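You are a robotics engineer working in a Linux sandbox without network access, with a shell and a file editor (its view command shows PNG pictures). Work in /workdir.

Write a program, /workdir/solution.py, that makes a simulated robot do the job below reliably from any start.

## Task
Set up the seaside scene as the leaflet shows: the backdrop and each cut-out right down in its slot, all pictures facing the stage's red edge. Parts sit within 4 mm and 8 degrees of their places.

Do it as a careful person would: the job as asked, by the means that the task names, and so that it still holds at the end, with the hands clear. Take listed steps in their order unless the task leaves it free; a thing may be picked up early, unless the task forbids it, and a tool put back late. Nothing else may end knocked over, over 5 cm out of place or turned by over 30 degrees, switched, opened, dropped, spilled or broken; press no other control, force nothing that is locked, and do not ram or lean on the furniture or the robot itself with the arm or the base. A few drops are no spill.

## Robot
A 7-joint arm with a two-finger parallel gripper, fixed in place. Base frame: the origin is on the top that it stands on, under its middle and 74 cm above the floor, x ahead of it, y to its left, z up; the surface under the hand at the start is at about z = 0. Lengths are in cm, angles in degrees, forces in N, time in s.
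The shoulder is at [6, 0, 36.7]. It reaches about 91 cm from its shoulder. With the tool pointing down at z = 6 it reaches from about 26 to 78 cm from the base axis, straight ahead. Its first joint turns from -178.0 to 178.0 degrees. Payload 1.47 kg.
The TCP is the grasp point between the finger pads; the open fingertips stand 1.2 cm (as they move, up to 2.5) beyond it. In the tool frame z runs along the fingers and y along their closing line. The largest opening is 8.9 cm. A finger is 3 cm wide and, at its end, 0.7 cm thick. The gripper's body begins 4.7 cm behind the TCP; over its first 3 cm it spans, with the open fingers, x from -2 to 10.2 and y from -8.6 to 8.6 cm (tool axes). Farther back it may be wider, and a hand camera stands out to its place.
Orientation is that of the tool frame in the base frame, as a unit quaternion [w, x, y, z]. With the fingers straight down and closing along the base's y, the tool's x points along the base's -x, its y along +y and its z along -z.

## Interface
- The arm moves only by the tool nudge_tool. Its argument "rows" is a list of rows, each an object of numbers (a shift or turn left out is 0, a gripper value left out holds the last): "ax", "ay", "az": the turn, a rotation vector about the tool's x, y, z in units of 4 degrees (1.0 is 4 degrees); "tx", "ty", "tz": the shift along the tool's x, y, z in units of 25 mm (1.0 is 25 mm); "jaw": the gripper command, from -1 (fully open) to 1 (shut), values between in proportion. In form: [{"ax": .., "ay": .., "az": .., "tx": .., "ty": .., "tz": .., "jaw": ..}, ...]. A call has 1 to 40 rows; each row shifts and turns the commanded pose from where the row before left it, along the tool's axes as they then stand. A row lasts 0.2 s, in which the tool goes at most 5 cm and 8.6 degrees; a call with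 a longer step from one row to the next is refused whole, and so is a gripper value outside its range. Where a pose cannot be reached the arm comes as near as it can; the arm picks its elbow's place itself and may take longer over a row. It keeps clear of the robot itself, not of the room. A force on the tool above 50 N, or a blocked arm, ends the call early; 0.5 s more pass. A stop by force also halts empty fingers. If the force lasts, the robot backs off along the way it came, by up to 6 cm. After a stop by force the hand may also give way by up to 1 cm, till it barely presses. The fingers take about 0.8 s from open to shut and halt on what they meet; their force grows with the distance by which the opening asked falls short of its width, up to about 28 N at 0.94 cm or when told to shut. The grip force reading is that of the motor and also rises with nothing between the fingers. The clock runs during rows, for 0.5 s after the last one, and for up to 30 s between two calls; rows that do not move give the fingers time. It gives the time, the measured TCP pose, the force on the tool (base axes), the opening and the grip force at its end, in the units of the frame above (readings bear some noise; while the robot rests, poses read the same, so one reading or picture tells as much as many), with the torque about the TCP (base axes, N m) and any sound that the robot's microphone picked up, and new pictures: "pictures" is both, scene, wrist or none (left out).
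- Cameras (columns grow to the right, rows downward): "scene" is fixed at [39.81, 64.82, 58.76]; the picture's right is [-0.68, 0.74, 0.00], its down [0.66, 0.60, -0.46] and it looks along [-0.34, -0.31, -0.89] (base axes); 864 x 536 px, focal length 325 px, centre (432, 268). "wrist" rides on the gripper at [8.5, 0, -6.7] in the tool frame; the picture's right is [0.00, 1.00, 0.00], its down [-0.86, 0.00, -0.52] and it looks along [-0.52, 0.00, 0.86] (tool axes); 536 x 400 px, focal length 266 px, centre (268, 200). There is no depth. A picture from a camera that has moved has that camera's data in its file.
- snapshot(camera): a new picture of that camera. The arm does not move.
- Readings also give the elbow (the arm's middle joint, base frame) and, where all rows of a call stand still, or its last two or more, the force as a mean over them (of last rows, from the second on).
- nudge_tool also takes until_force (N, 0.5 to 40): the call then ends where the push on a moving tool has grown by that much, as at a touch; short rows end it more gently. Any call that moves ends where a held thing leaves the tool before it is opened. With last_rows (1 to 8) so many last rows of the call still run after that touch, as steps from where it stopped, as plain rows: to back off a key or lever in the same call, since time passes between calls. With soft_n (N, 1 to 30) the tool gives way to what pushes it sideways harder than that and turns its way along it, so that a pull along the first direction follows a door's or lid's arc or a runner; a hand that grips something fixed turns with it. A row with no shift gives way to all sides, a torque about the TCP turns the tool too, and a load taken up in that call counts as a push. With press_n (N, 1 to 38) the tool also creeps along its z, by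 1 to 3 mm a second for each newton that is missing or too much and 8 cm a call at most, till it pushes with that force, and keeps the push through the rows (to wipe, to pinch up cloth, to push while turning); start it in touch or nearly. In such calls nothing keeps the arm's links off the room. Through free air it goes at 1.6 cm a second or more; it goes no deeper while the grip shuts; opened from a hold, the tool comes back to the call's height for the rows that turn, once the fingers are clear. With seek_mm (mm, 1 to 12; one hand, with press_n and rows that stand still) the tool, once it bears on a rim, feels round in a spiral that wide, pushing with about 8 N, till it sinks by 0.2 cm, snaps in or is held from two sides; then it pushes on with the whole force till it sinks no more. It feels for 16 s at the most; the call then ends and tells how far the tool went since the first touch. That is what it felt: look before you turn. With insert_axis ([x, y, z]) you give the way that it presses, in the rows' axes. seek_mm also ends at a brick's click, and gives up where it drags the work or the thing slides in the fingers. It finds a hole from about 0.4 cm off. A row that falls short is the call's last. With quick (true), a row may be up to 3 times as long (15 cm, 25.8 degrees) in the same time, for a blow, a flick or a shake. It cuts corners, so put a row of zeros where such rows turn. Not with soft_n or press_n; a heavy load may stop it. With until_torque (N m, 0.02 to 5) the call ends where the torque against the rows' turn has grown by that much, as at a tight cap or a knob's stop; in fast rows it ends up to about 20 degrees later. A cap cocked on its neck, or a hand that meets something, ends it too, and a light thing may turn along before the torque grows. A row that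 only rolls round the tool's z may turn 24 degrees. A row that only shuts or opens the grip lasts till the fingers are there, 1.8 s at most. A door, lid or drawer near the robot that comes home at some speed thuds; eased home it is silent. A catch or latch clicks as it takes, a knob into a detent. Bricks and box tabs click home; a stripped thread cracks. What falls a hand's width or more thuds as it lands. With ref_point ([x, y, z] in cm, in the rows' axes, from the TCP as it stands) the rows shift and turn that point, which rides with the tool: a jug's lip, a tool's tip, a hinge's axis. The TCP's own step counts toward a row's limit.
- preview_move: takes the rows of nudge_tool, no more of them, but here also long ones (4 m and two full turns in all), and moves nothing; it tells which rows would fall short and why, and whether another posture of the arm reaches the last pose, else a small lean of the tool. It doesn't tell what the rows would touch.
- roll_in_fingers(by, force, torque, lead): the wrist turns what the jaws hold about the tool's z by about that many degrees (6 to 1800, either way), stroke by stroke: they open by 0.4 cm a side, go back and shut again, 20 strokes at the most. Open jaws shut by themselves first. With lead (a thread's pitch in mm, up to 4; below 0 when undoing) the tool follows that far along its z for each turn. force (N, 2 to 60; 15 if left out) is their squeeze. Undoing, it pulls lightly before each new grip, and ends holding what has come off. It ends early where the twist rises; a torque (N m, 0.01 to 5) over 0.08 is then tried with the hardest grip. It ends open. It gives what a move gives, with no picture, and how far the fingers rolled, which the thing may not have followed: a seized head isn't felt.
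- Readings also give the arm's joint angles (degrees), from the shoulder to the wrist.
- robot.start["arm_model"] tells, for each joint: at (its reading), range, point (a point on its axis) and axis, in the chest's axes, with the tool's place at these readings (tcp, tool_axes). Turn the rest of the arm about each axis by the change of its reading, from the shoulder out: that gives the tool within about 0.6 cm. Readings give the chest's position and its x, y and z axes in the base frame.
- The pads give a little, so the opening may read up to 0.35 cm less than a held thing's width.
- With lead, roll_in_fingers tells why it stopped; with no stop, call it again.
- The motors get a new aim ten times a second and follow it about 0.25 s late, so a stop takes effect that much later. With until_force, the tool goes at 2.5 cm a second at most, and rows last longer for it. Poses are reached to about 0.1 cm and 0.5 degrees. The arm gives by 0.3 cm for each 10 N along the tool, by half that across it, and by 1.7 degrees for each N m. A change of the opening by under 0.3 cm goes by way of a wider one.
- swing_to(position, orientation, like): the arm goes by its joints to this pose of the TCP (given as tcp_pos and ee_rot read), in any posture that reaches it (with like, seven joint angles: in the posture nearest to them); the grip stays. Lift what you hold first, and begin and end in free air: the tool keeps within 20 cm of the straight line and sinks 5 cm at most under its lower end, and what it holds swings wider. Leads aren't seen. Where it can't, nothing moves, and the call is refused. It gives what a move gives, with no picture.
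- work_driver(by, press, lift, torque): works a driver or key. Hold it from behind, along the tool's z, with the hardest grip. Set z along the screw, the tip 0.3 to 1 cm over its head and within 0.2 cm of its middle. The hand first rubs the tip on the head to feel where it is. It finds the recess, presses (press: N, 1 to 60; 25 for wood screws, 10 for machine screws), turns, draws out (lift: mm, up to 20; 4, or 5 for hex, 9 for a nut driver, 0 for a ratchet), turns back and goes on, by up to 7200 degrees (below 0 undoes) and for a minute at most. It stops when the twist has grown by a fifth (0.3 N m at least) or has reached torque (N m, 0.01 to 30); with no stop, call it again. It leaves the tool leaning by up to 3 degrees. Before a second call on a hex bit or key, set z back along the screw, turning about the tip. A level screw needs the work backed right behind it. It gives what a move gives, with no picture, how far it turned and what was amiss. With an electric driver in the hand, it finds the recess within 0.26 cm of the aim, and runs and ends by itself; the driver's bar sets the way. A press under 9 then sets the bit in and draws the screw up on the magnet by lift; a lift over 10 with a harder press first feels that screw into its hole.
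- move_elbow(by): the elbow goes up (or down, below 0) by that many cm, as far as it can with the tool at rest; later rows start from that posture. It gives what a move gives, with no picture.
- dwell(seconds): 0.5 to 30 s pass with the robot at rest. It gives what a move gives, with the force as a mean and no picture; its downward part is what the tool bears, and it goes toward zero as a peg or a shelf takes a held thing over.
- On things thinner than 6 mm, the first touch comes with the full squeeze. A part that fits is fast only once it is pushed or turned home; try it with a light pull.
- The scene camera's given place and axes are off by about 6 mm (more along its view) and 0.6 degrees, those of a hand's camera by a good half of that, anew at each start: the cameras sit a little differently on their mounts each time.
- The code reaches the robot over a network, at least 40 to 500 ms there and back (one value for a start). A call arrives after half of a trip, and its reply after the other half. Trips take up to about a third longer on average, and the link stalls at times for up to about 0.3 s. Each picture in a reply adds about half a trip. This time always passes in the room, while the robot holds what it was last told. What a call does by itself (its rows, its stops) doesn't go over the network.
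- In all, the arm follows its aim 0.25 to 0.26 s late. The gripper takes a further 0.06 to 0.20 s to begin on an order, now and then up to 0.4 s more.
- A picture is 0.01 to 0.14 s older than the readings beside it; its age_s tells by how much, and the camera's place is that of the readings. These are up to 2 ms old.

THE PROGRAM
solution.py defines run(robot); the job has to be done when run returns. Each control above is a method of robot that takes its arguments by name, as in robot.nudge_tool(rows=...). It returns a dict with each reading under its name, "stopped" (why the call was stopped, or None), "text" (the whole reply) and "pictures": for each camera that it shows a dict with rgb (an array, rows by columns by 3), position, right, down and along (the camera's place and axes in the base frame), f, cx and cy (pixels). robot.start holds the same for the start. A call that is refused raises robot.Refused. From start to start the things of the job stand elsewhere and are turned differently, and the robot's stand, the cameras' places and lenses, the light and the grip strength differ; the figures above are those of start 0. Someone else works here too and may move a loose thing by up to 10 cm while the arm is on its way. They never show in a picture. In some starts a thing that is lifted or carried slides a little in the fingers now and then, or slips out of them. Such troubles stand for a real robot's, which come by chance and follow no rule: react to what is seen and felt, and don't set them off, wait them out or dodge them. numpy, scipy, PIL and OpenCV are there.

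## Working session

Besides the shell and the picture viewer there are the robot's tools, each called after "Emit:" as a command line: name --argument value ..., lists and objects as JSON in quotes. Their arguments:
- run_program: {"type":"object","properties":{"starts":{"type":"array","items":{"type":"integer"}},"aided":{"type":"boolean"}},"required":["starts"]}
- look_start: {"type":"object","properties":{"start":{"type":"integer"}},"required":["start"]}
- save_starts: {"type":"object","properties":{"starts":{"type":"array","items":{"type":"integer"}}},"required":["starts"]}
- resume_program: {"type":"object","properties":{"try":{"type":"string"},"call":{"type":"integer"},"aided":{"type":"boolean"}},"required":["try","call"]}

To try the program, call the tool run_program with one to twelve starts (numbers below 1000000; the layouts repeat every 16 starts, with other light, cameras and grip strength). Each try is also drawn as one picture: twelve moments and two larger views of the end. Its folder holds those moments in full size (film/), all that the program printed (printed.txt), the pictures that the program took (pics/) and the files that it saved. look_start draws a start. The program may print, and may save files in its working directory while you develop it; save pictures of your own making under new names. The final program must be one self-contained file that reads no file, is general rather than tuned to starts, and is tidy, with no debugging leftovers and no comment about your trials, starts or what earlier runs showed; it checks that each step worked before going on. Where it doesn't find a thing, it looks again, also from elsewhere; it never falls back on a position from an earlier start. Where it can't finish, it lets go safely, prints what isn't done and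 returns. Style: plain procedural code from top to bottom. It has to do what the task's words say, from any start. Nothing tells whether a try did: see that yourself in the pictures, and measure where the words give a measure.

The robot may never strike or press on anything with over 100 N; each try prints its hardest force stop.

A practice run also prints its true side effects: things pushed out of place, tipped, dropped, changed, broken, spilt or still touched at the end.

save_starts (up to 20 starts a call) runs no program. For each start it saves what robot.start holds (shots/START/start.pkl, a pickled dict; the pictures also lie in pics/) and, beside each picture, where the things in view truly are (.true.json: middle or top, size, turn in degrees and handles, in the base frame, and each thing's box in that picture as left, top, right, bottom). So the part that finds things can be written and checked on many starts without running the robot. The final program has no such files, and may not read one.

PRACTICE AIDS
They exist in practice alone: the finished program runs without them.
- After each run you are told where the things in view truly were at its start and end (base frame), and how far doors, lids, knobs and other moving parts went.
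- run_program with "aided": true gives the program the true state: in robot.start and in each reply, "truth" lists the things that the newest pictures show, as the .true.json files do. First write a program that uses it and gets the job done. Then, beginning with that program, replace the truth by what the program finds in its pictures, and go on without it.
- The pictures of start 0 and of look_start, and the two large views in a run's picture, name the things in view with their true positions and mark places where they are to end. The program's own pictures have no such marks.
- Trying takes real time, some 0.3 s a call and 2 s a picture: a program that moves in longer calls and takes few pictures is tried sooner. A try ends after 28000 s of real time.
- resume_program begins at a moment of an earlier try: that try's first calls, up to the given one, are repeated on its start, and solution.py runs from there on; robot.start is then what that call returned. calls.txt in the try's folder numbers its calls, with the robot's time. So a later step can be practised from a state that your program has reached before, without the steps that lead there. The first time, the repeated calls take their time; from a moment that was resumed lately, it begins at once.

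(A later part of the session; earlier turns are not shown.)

```bash
cd /workdir && cmp solution.py runs/043_start72/solution.py && echo same; ls runs/043_start73 runs/043_start85; cat runs/043_start73/printed.txt | tail -30; echo ----; cat runs/043_start85/printed.txt | tail -30; wc -l solution.py; cat dev/probe.py
```

```text
same
runs/043_start73:
calls.txt
film
film.png
pics
printed.txt
solution.py

runs/043_start85:
calls.txt
film
film.png
pics
printed.txt
solution.py
The scene is set up.
----
The scene is set up.
1306 solution.py
def run(robot):
    print("gap", robot.start["finger_gap"], "tcp", robot.start["tcp_pos"], "stopped", robot.start["stopped"])
    reply = robot.nudge_tool(rows=[{}], pictures="both")
    for t in reply["truth"]:
        if ("cut-out" in t["name"] and "board" not in t["name"] or "backdrop" in t["name"]) and (t["tilt"] or t["foot_top_z"][0] not in (1.3, 1.9)):
            print("ODD", t["name"], t["centre"], "tilt", t["tilt"], "foot", t["foot_top_z"][0])
```

View /workdir/runs/043_start73/film.png

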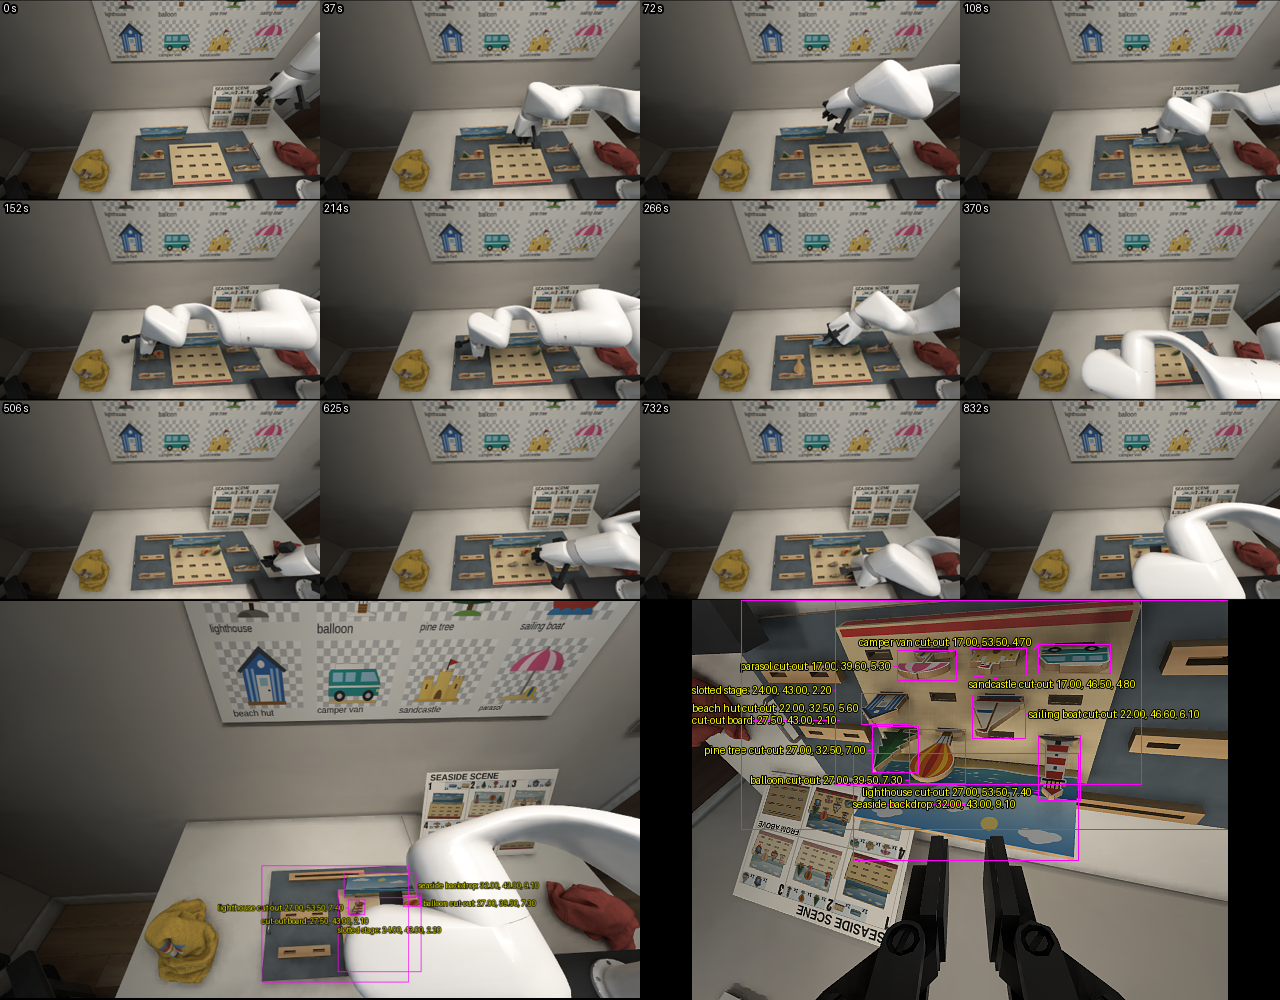

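View /workdir/runs/043_start85/film.png

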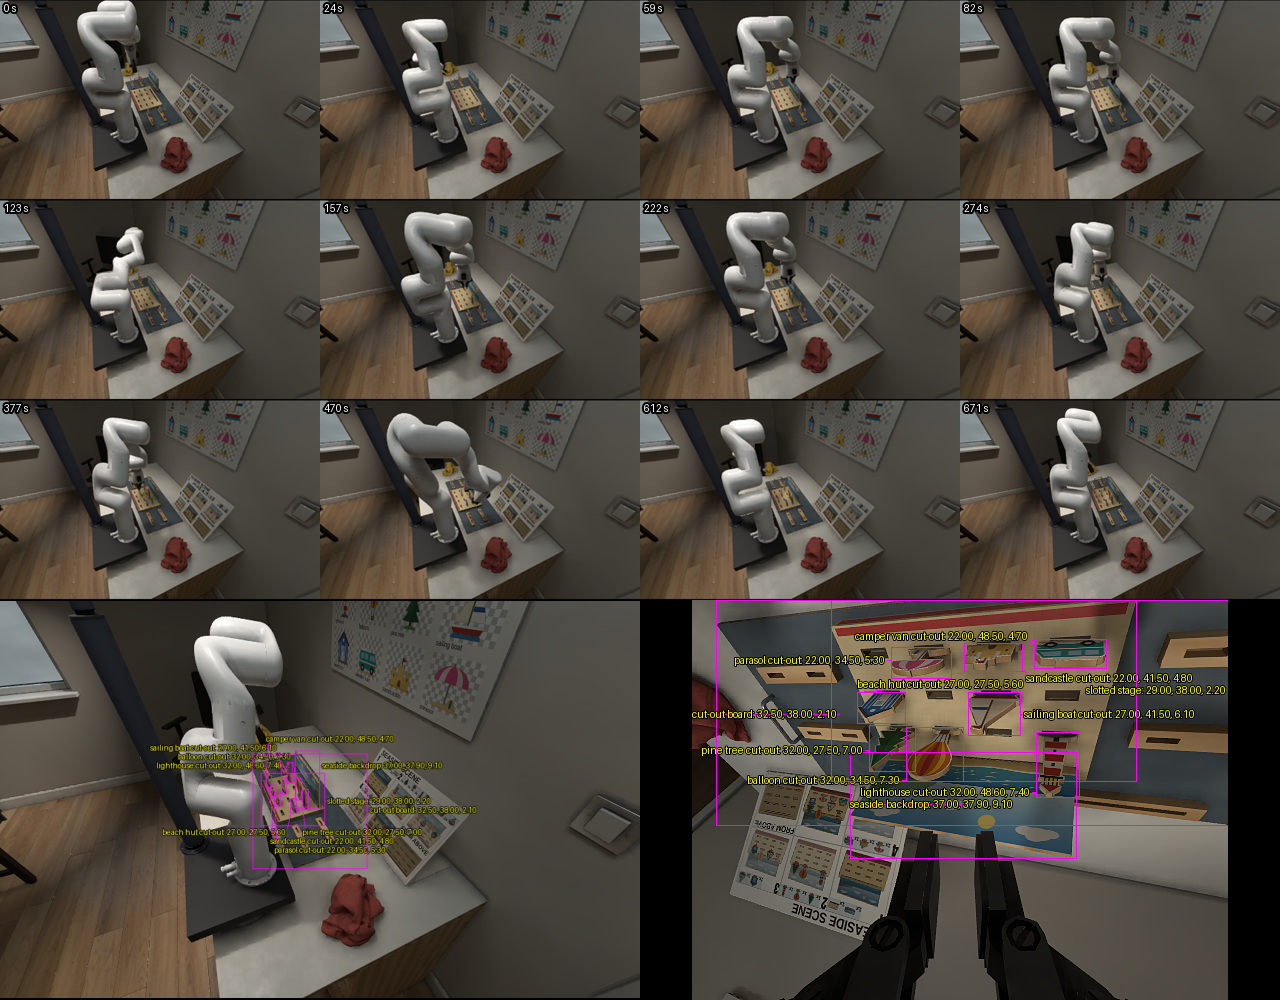

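```bash
cd /workdir && sed -n 145,160p runs/043_start73/calls.txt | cut -c1-200; echo ...; sed -n 170,245p runs/043_start73/calls.txt | cut -c1-160; echo; sed -n 328,345p runs/043_start85/calls.txt | cut -c1-200; cp dev/probe.py solution.py
```

```text
145 205.0 s preview_move
146 208.2 s nudge_tool
147 209.4 s nudge_tool
148 210.3 s nudge_tool
149 211.3 s nudge_tool
150 214.1 s nudge_tool
151 215.6 s nudge_tool
152 217.1 s nudge_tool
153 218.7 s nudge_tool
154 219.9 s nudge_tool
155 221.0 s nudge_tool
156 222.2 s dwell
157 223.6 s nudge_tool
158 226.4 s nudge_tool
159 227.6 s nudge_tool
160 228.5 s nudge_tool
...
170 242.0 s nudge_tool
171 242.6 s preview_move
172 244.9 s nudge_tool
173 246.3 s nudge_tool
174 246.9 s preview_move
175 247.2 s preview_move
176 247.4 s preview_move
177 248.4 s nudge_tool
178 251.2 s nudge_tool
179 251.8 s preview_move
180 253.5 s nudge_tool
181 256.5 s nudge_tool
182 266.2 s preview_move
183 268.7 s nudge_tool
184 270.6 s nudge_tool
185 271.3 s preview_move
186 271.6 s preview_move
187 272.5 s nudge_tool
188 274.9 s nudge_tool
189 277.1 s preview_move
190 277.3 s preview_move
191 278.8 s nudge_tool
192 282.2 s swing_to
193 283.1 s nudge_tool
194 287.9 s preview_move
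195 288.2 s preview_move
196 288.5 s preview_move
197 288.8 s preview_move
198 289.1 s preview_move
199 289.4 s preview_move
200 289.8 s preview_move
201 290.1 s preview_move
202 290.4 s preview_move
203 290.7 s preview_move
204 291.1 s preview_move
205 291.5 s preview_move
206 291.9 s preview_move
207 292.2 s preview_move
208 292.5 s preview_move
209 292.9 s preview_move
210 293.2 s preview_move
211 293.5 s preview_move
212 293.7 s preview_move
213 294.1 s preview_move
214 294.4 s preview_move
215 294.7 s preview_move
216 295.0 s preview_move
217 298.2 s nudge_tool
218 300.1 s nudge_tool
219 301.6 s nudge_tool
220 302.6 s nudge_tool
221 305.4 s nudge_tool
222 306.7 s nudge_tool
223 308.1 s nudge_tool
224 309.7 s nudge_tool
225 311.2 s nudge_tool
226 312.7 s nudge_tool
227 314.1 s nudge_tool
228 315.4 s dwell
229 316.6 s nudge_tool
230 319.3 s nudge_tool
231 320.5 s nudge_tool
232 321.6 s nudge_tool
233 321.9 s preview_move
234 323.0 s nudge_tool
235 324.5 s nudge_tool
236 325.1 s preview_move
237 325.4 s preview_move
238 326.4 s nudge_tool
239 328.8 s nudge_tool
240 329.9 s preview_move
241 330.2 s preview_move
242 331.7 s nudge_tool
243 335.0 s swing_to
244 336.0 s nudge_tool
245 336.6 s preview_move

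328 416.9 s nudge_tool
329 417.7 s nudge_tool
330 418.4 s nudge_tool
331 421.0 s nudge_tool
332 422.0 s nudge_tool
333 423.2 s nudge_tool
334 424.6 s nudge_tool
335 425.6 s nudge_tool
336 427.6 s nudge_tool
337 428.8 s nudge_tool
338 429.9 s dwell
339 430.9 s nudge_tool
340 433.5 s nudge_tool
341 434.5 s nudge_tool
342 435.3 s nudge_tool
343 435.4 s preview_move
344 435.5 s preview_move
345 435.6 s preview_move
```

Emit:
resume_program --try "043_start73" --call 154 --aided true

```text
start 73: the program ran to its end; ended at 221 s after 1 calls; force stops 0; side effects: none; picture: runs/044_start73/film.png
truly, at the start (base frame, cm): seaside backdrop middle [39.0, 61.0, 8.5], turned -90.0 degrees; lighthouse cut-out middle [29.5, 14.0, 6.8], turned -90.0 degrees; balloon cut-out middle [27.5, 64.5, 6.7], turned -90.0 degrees; pine tree cut-out middle [27.5, 72.0, 6.4], turned -90.0 degrees; sailing boat cut-out middle [29.5, 21.6, 5.5], turned -90.0 degrees; beach hut cut-out middle [19.5, 21.5, 5.0], turned -90.0 degrees; camper van cut-out middle [18.5, 64.5, 4.1], turned -90.0 degrees; sandcastle cut-out middle [19.5, 14.0, 4.2], turned -90.0 degrees; parasol cut-out middle [18.5, 72.0, 4.7], turned -90.0 degrees; seaside scene leaflet middle [54.0, 8.5, 13.3], turned -90.0 degrees; red t-shirt middle [24.4, -14.0, 3.4]
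truly, at the end (base frame, cm): seaside backdrop middle [32.0, 43.0, 9.1], turned -90.0 degrees; lighthouse cut-out middle [29.5, 14.0, 6.8], turned -90.0 degrees; balloon cut-out middle [22.9, 64.4, 5.0], turned -90.0 degrees; pine tree cut-out middle [27.0, 32.5, 7.0], turned -90.0 degrees; sailing boat cut-out middle [29.5, 21.6, 5.5], turned -90.0 degrees; beach hut cut-out middle [19.5, 21.5, 5.0], turned -90.0 degrees; camper van cut-out middle [18.3, 64.5, 4.1], turned -90.0 degrees; sandcastle cut-out middle [19.5, 14.0, 4.2], turned -90.0 degrees; parasol cut-out middle [18.5, 72.0, 4.7], turned -90.0 degrees; slotted stage middle [24.0, 43.0, 2.2], turned -90.0 degrees; cut-out board middle [27.5, 43.0, 2.1], turned -90.0 degrees; yellow t-shirt middle [23.5, 100.9, 3.4]
gap 0.0 tcp [27.45, 64.48, 16.25] stopped None
ODD balloon cut-out [22.9, 64.4, 5.0] tilt 64 foot 2.4
ODD camper van cut-out [18.3, 64.5, 4.1] tilt 5 foot 1.3
```

Emit:
resume_program --try "043_start73" --call 226 --aided true

```text
start 73: the program ran to its end; ended at 315 s after 1 calls; force stops 0; side effects: none; picture: runs/045_start73/film.png
truly, at the start (base frame, cm): seaside backdrop middle [39.0, 61.0, 8.5], turned -90.0 degrees; lighthouse cut-out middle [29.5, 14.0, 6.8], turned -90.0 degrees; balloon cut-out middle [27.5, 64.5, 6.7], turned -90.0 degrees; pine tree cut-out middle [27.5, 72.0, 6.4], turned -90.0 degrees; sailing boat cut-out middle [29.5, 21.6, 5.5], turned -90.0 degrees; beach hut cut-out middle [19.5, 21.5, 5.0], turned -90.0 degrees; camper van cut-out middle [18.5, 64.5, 4.1], turned -90.0 degrees; sandcastle cut-out middle [19.5, 14.0, 4.2], turned -90.0 degrees; parasol cut-out middle [18.5, 72.0, 4.7], turned -90.0 degrees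; seaside scene leaflet middle [54.0, 8.5, 13.3], turned -90.0 degrees; red t-shirt middle [24.4, -14.0, 3.4]
truly, at the end (base frame, cm): seaside backdrop middle [32.0, 43.0, 9.1], turned -90.0 degrees; balloon cut-out middle [27.5, 64.5, 6.7], turned -91.0 degrees; sailing boat cut-out middle [29.5, 21.6, 5.5], turned -90.0 degrees; beach hut cut-out middle [19.5, 21.5, 5.0], turned -90.0 degrees; camper van cut-out middle [18.5, 64.5, 4.1], turned -90.0 degrees; parasol cut-out middle [18.5, 72.0, 4.7], turned -90.0 degrees; slotted stage middle [24.0, 43.0, 2.2], turned -90.0 degrees; cut-out board middle [27.5, 43.0, 2.1], turned -90.0 degrees; yellow t-shirt middle [23.5, 100.9, 3.4]
gap 0.0 tcp [25.02, 61.4, 9.79] stopped None
```

Emit:
resume_program --try "043_start85" --call 336 --aided true

```text
start 85: the program ran to its end; ended at 429 s after 1 calls; force stops 0; side effects: none; picture: runs/046_start85/film.png
truly, at the start (base frame, cm): seaside backdrop middle [44.0, 56.0, 8.5], turned -90.0 degrees; lighthouse cut-out middle [34.5, 9.0, 6.8], turned -90.0 degrees; balloon cut-out middle [32.5, 59.5, 6.7], turned -90.0 degrees; pine tree cut-out middle [32.5, 67.0, 6.4], turned -90.0 degrees; sailing boat cut-out middle [34.5, 16.6, 5.5], turned -90.0 degrees; beach hut cut-out middle [24.5, 16.5, 5.0], turned -90.0 degrees; camper van cut-out middle [23.5, 59.5, 4.1], turned -90.0 degrees; sandcastle cut-out middle [24.5, 9.0, 4.2], turned -90.0 degrees; parasol cut-out middle [23.5, 67.0, 4.7], turned -90.0 degrees; slotted stage middle [29.0, 38.0, 2.2], turned -90.0 degrees; cut-out board middle [32.5, 38.0, 2.1], turned -90.0 degrees
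truly, at the end (base frame, cm): seaside backdrop middle [37.0, 37.9, 9.1], turned -90.0 degrees; balloon cut-out middle [32.0, 34.5, 7.3], turned -90.0 degrees; pine tree cut-out middle [32.0, 27.5, 7.0], turned -90.0 degrees; beach hut cut-out middle [27.0, 27.5, 5.6], turned -90.0 degrees; sandcastle cut-out middle [24.3, 12.7, 5.6], turned -90.0 degrees; slotted stage middle [29.0, 38.0, 2.2], turned -90.0 degrees; cut-out board middle [32.5, 38.0, 2.1], turned -90.0 degrees; seaside scene leaflet middle [58.5, 2.3, 13.3], turned -90.0 degrees; red t-shirt middle [29.4, -18.9, 3.4]
gap 0.02 tcp [23.54, 23.03, 10.64] stopped stopped in row 8: the held thing left the tool; the commanded pose is now the measured one
ODD sandcastle cut-out [24.3, 12.7, 5.6] tilt 0 foot 2.7
```

Emit:
resume_program --try "043_start73" --call 193 --aided true

```text
start 73: the program ran to its end; ended at 287 s after 1 calls; force stops 0; side effects: none; picture: runs/047_start73/film.png
truly, at the start (base frame, cm): seaside backdrop middle [39.0, 61.0, 8.5], turned -90.0 degrees; lighthouse cut-out middle [29.5, 14.0, 6.8], turned -90.0 degrees; balloon cut-out middle [27.5, 64.5, 6.7], turned -90.0 degrees; pine tree cut-out middle [27.5, 72.0, 6.4], turned -90.0 degrees; sailing boat cut-out middle [29.5, 21.6, 5.5], turned -90.0 degrees; beach hut cut-out middle [19.5, 21.5, 5.0], turned -90.0 degrees; camper van cut-out middle [18.5, 64.5, 4.1], turned -90.0 degrees; sandcastle cut-out middle [19.5, 14.0, 4.2], turned -90.0 degrees; parasol cut-out middle [18.5, 72.0, 4.7], turned -90.0 degrees; seaside scene leaflet middle [54.0, 8.5, 13.3], turned -90.0 degrees; red t-shirt middle [24.4, -14.0, 3.4]
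truly, at the end (base frame, cm): seaside backdrop middle [32.0, 43.0, 9.1], turned -90.0 degrees; lighthouse cut-out middle [29.5, 14.0, 6.8], turned -90.0 degrees; balloon cut-out middle [27.5, 64.5, 6.7], turned -91.0 degrees; pine tree cut-out middle [27.0, 32.5, 7.0], turned -90.0 degrees; sailing boat cut-out middle [29.5, 21.6, 5.5], turned -90.0 degrees; beach hut cut-out middle [19.5, 21.5, 5.0], turned -90.0 degrees; camper van cut-out middle [18.5, 64.5, 4.1], turned -90.0 degrees; sandcastle cut-out middle [19.5, 14.0, 4.2], turned -90.0 degrees; parasol cut-out middle [18.5, 72.0, 4.7], turned -90.0 degrees; slotted stage middle [24.0, 43.0, 2.2], turned -90.0 degrees; cut-out board middle [27.5, 43.0, 2.1], turned -90.0 degrees
gap 1.59 tcp [30.09, 43.01, 38.25] stopped None
```

Emit:
resume_program --try "043_start73" --call 217 --aided true

```text
start 73: the program ran to its end; ended at 301 s after 1 calls; force stops 0; side effects: none; picture: runs/048_start73/film.png
truly, at the start (base frame, cm): seaside backdrop middle [39.0, 61.0, 8.5], turned -90.0 degrees; lighthouse cut-out middle [29.5, 14.0, 6.8], turned -90.0 degrees; balloon cut-out middle [27.5, 64.5, 6.7], turned -90.0 degrees; pine tree cut-out middle [27.5, 72.0, 6.4], turned -90.0 degrees; sailing boat cut-out middle [29.5, 21.6, 5.5], turned -90.0 degrees; beach hut cut-out middle [19.5, 21.5, 5.0], turned -90.0 degrees; camper van cut-out middle [18.5, 64.5, 4.1], turned -90.0 degrees; sandcastle cut-out middle [19.5, 14.0, 4.2], turned -90.0 degrees; parasol cut-out middle [18.5, 72.0, 4.7], turned -90.0 degrees; seaside scene leaflet middle [54.0, 8.5, 13.3], turned -90.0 degrees; red t-shirt middle [24.4, -14.0, 3.4]
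truly, at the end (base frame, cm): seaside backdrop middle [32.0, 43.0, 9.1], turned -90.0 degrees; lighthouse cut-out middle [29.5, 14.0, 6.8], turned -90.0 degrees; balloon cut-out middle [27.5, 64.5, 6.7], turned -91.0 degrees; pine tree cut-out middle [27.0, 32.5, 7.0], turned -90.0 degrees; camper van cut-out middle [18.5, 64.5, 4.1], turned -90.0 degrees; parasol cut-out middle [18.5, 72.0, 4.7], turned -90.0 degrees; slotted stage middle [24.0, 43.0, 2.2], turned -90.0 degrees; cut-out board middle [27.5, 43.0, 2.1], turned -90.0 degrees
gap 1.59 tcp [20.35, 57.9, 18.8] stopped None
```

```bash
cd /workdir && ls runs/043_start73/pics | grep png | tr '\n' ' '; sed -n 160,170p runs/043_start73/calls.txt
```

```text
000_scene.png 000_wrist.png 005_wrist.png 013_wrist.png 020_wrist.png 024_wrist.png 028_wrist.png 032_wrist.png 035_wrist.png 039_wrist.png 043_wrist.png 046_wrist.png 050_wrist.png 054_wrist.png 059_wrist.png 076_wrist.png 097_wrist.png 101_wrist.png 106_wrist.png 110_wrist.png 114_wrist.png 118_wrist.png 141_wrist.png 157_wrist.png 160_wrist.png 164_wrist.png 167_wrist.png 172_wrist.png 194_wrist.png 197_wrist.png 202_wrist.png 205_wrist.png 210_wrist.png 214_wrist.png 218_wrist.png 222_wrist.png 228_wrist.png 272_wrist.png 276_wrist.png 282_wrist.png 287_wrist.png 290_wrist.png 293_wrist.png 305_wrist.png 341_wrist.png 345_wrist.png 365_wrist.png 381_wrist.png 384_wrist.png 390_wrist.png 393_wrist.png 397_wrist.png 413_wrist.png 428_wrist.png 431_wrist.png 437_wrist.png 440_wrist.png 444_wrist.png 458_wrist.png 472_wrist.png 475_wrist.png 479_wrist.png 483_wrist.png 487_wrist.png 503_wrist.png 519_wrist.png 522_wrist.png 534_wrist.png 537_wrist.png 541_wrist.png 566_wrist.png 579_wrist.png 582_wrist.png 585_wrist.png 588_wrist.png 593_wrist.png 610_wrist.png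 618_wrist.png 633_wrist.png 636_wrist.png 639_wrist.png 642_wrist.png 647_wrist.png 661_wrist.png 675_wrist.png 678_wrist.png 682_wrist.png 685_wrist.png 688_wrist.png 160 228.5 s nudge_tool
161 228.8 s preview_move
162 231.3 s nudge_tool
163 232.7 s nudge_tool
164 233.2 s preview_move
165 234.2 s nudge_tool
166 236.1 s nudge_tool
167 237.4 s preview_move
168 239.1 s nudge_tool
169 241.1 s swing_to
170 242.0 s nudge_tool
```

```bash
cd /workdir && cp dev/final_043.py solution.py && cmp solution.py runs/043_start72/solution.py && echo restored && python3 -c "
from PIL import Image, ImageDraw
names=['194','197','202','205','210','214','218','222','228','272','276','282','287','290','293','305']
W,H=402,300
im=Image.new('RGB',(W*4,H*4))
for i,n in enumerate(names):
    p=Image.open(f'runs/043_start73/pics/{n}_wrist.png').convert('RGB').resize((W,H))
    ImageDraw.Draw(p).text((5,5),n,fill=(255,255,0))
    im.paste(p,((i%4)*W,(i//4)*H))
im.save('/tmp/m73.png')
"; cat runs/043_start73/pics/222_wrist.json; ls runs/043_start73/film
```

```text
restored
{"position": [23.98, 74.25, 26.98], "right": [0.9854, -0.1702, 0.0038], "down": [-0.1339, -0.7608, 0.635], "along": [-0.1051, -0.6262, -0.7726], "f": 265.5, "cx": 268.0, "cy": 200.0, "age_s": 0.05}00_0s.png
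01_37s.png
02_72s.png
03_108s.png
04_152s.png
05_214s.png
06_266s.png
07_370s.png
08_506s.png
09_625s.png
10_732s.png
11_832s.png
```

View /tmp/m73.png

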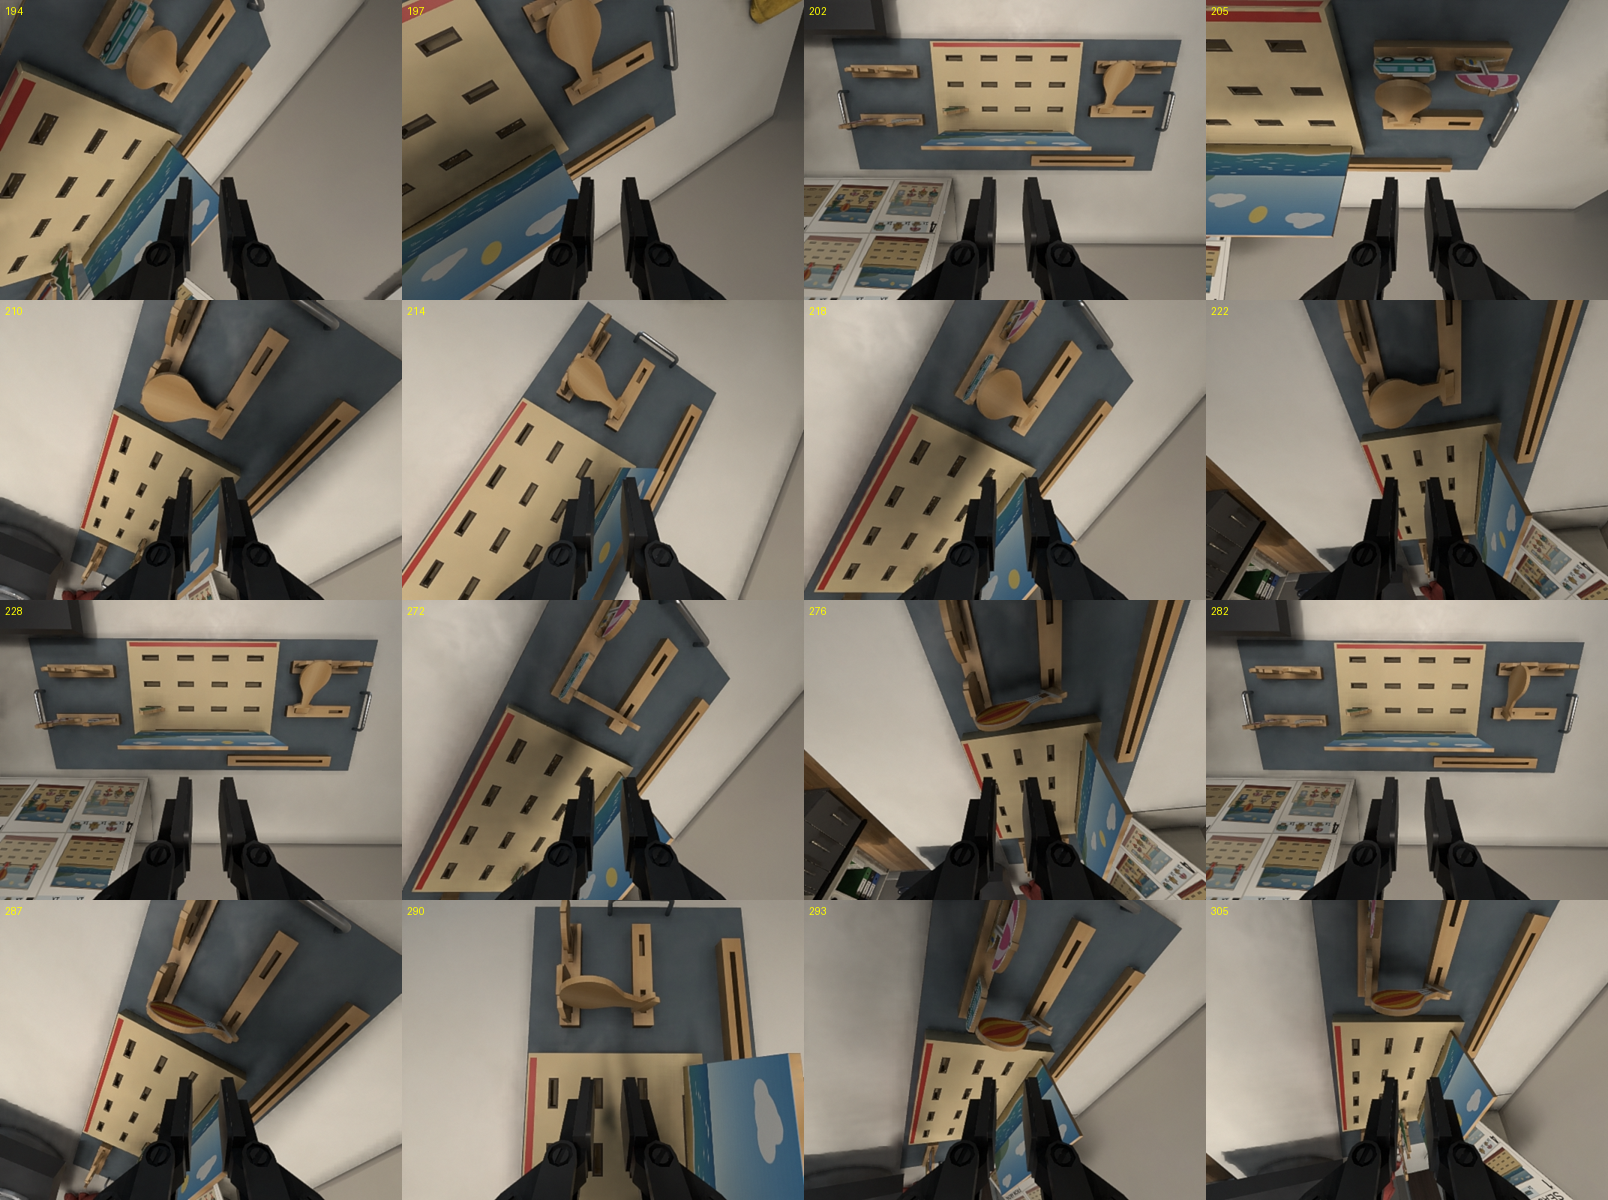

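```bash
cd /workdir && for d in runs/043_start*; do cmp solution.py $d/solution.py || echo DIFF $d; tail -1 $d/printed.txt; done | sort | uniq -c; python3 -m py_compile solution.py && echo compiles; grep -nE "open\(|\.load\(|imread|imwrite|\.save\(|truth|pickle|TODO|debug" solution.py; grep -nE "^(import|from) " solution.py; sed -n 1,25p solution.py
```

```text
     12 The scene is set up.
compiles
7:from functools import cache
8:from itertools import islice, product
9:from types import SimpleNamespace
11:import cv2
12:import numpy as np
13:from numpy.linalg import inv, norm
14:from scipy.optimize import least_squares
15:from scipy.spatial.transform import Rotation
"""Sets up the seaside scene: backdrop first, then the cut-outs row by row, as the leaflet's steps show.

Lengths are in cm and angles in degrees; a pose is a 4 x 4 matrix in the base frame.
The stage's frame lies in the middle of its top, with x pointing away from the red edge and z up.
A part's frame lies where its tab begins, with its picture facing -x and its top towards z.
"""
from functools import cache
from itertools import islice, product
from types import SimpleNamespace

import cv2
import numpy as np
from numpy.linalg import inv, norm
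from scipy.optimize import least_squares
from scipy.spatial.transform import Rotation

# The leaflet: each part and its slot in the stage's frame, in the order of the steps.
LEAFLET = {
    "backdrop": (8, 0),
    "pine tree": (3, -10.5), "balloon": (3, -3.5), "lighthouse": (3, 10.5),
    "beach hut": (-2, -10.5), "sailing boat": (-2, 3.5),
    "sandcastle": (-7, 3.5), "parasol": (-7, -3.5), "camper van": (-7, 10.5),
}
# The stage's slots: middle and half the length of the mouth.
SLOTS = [(x, y, 1.7) for x in (-7, -2, 3) for y in (-10.5, -3.5, 3.5, 10.5)] + [(8, 0, 10.3)]
```

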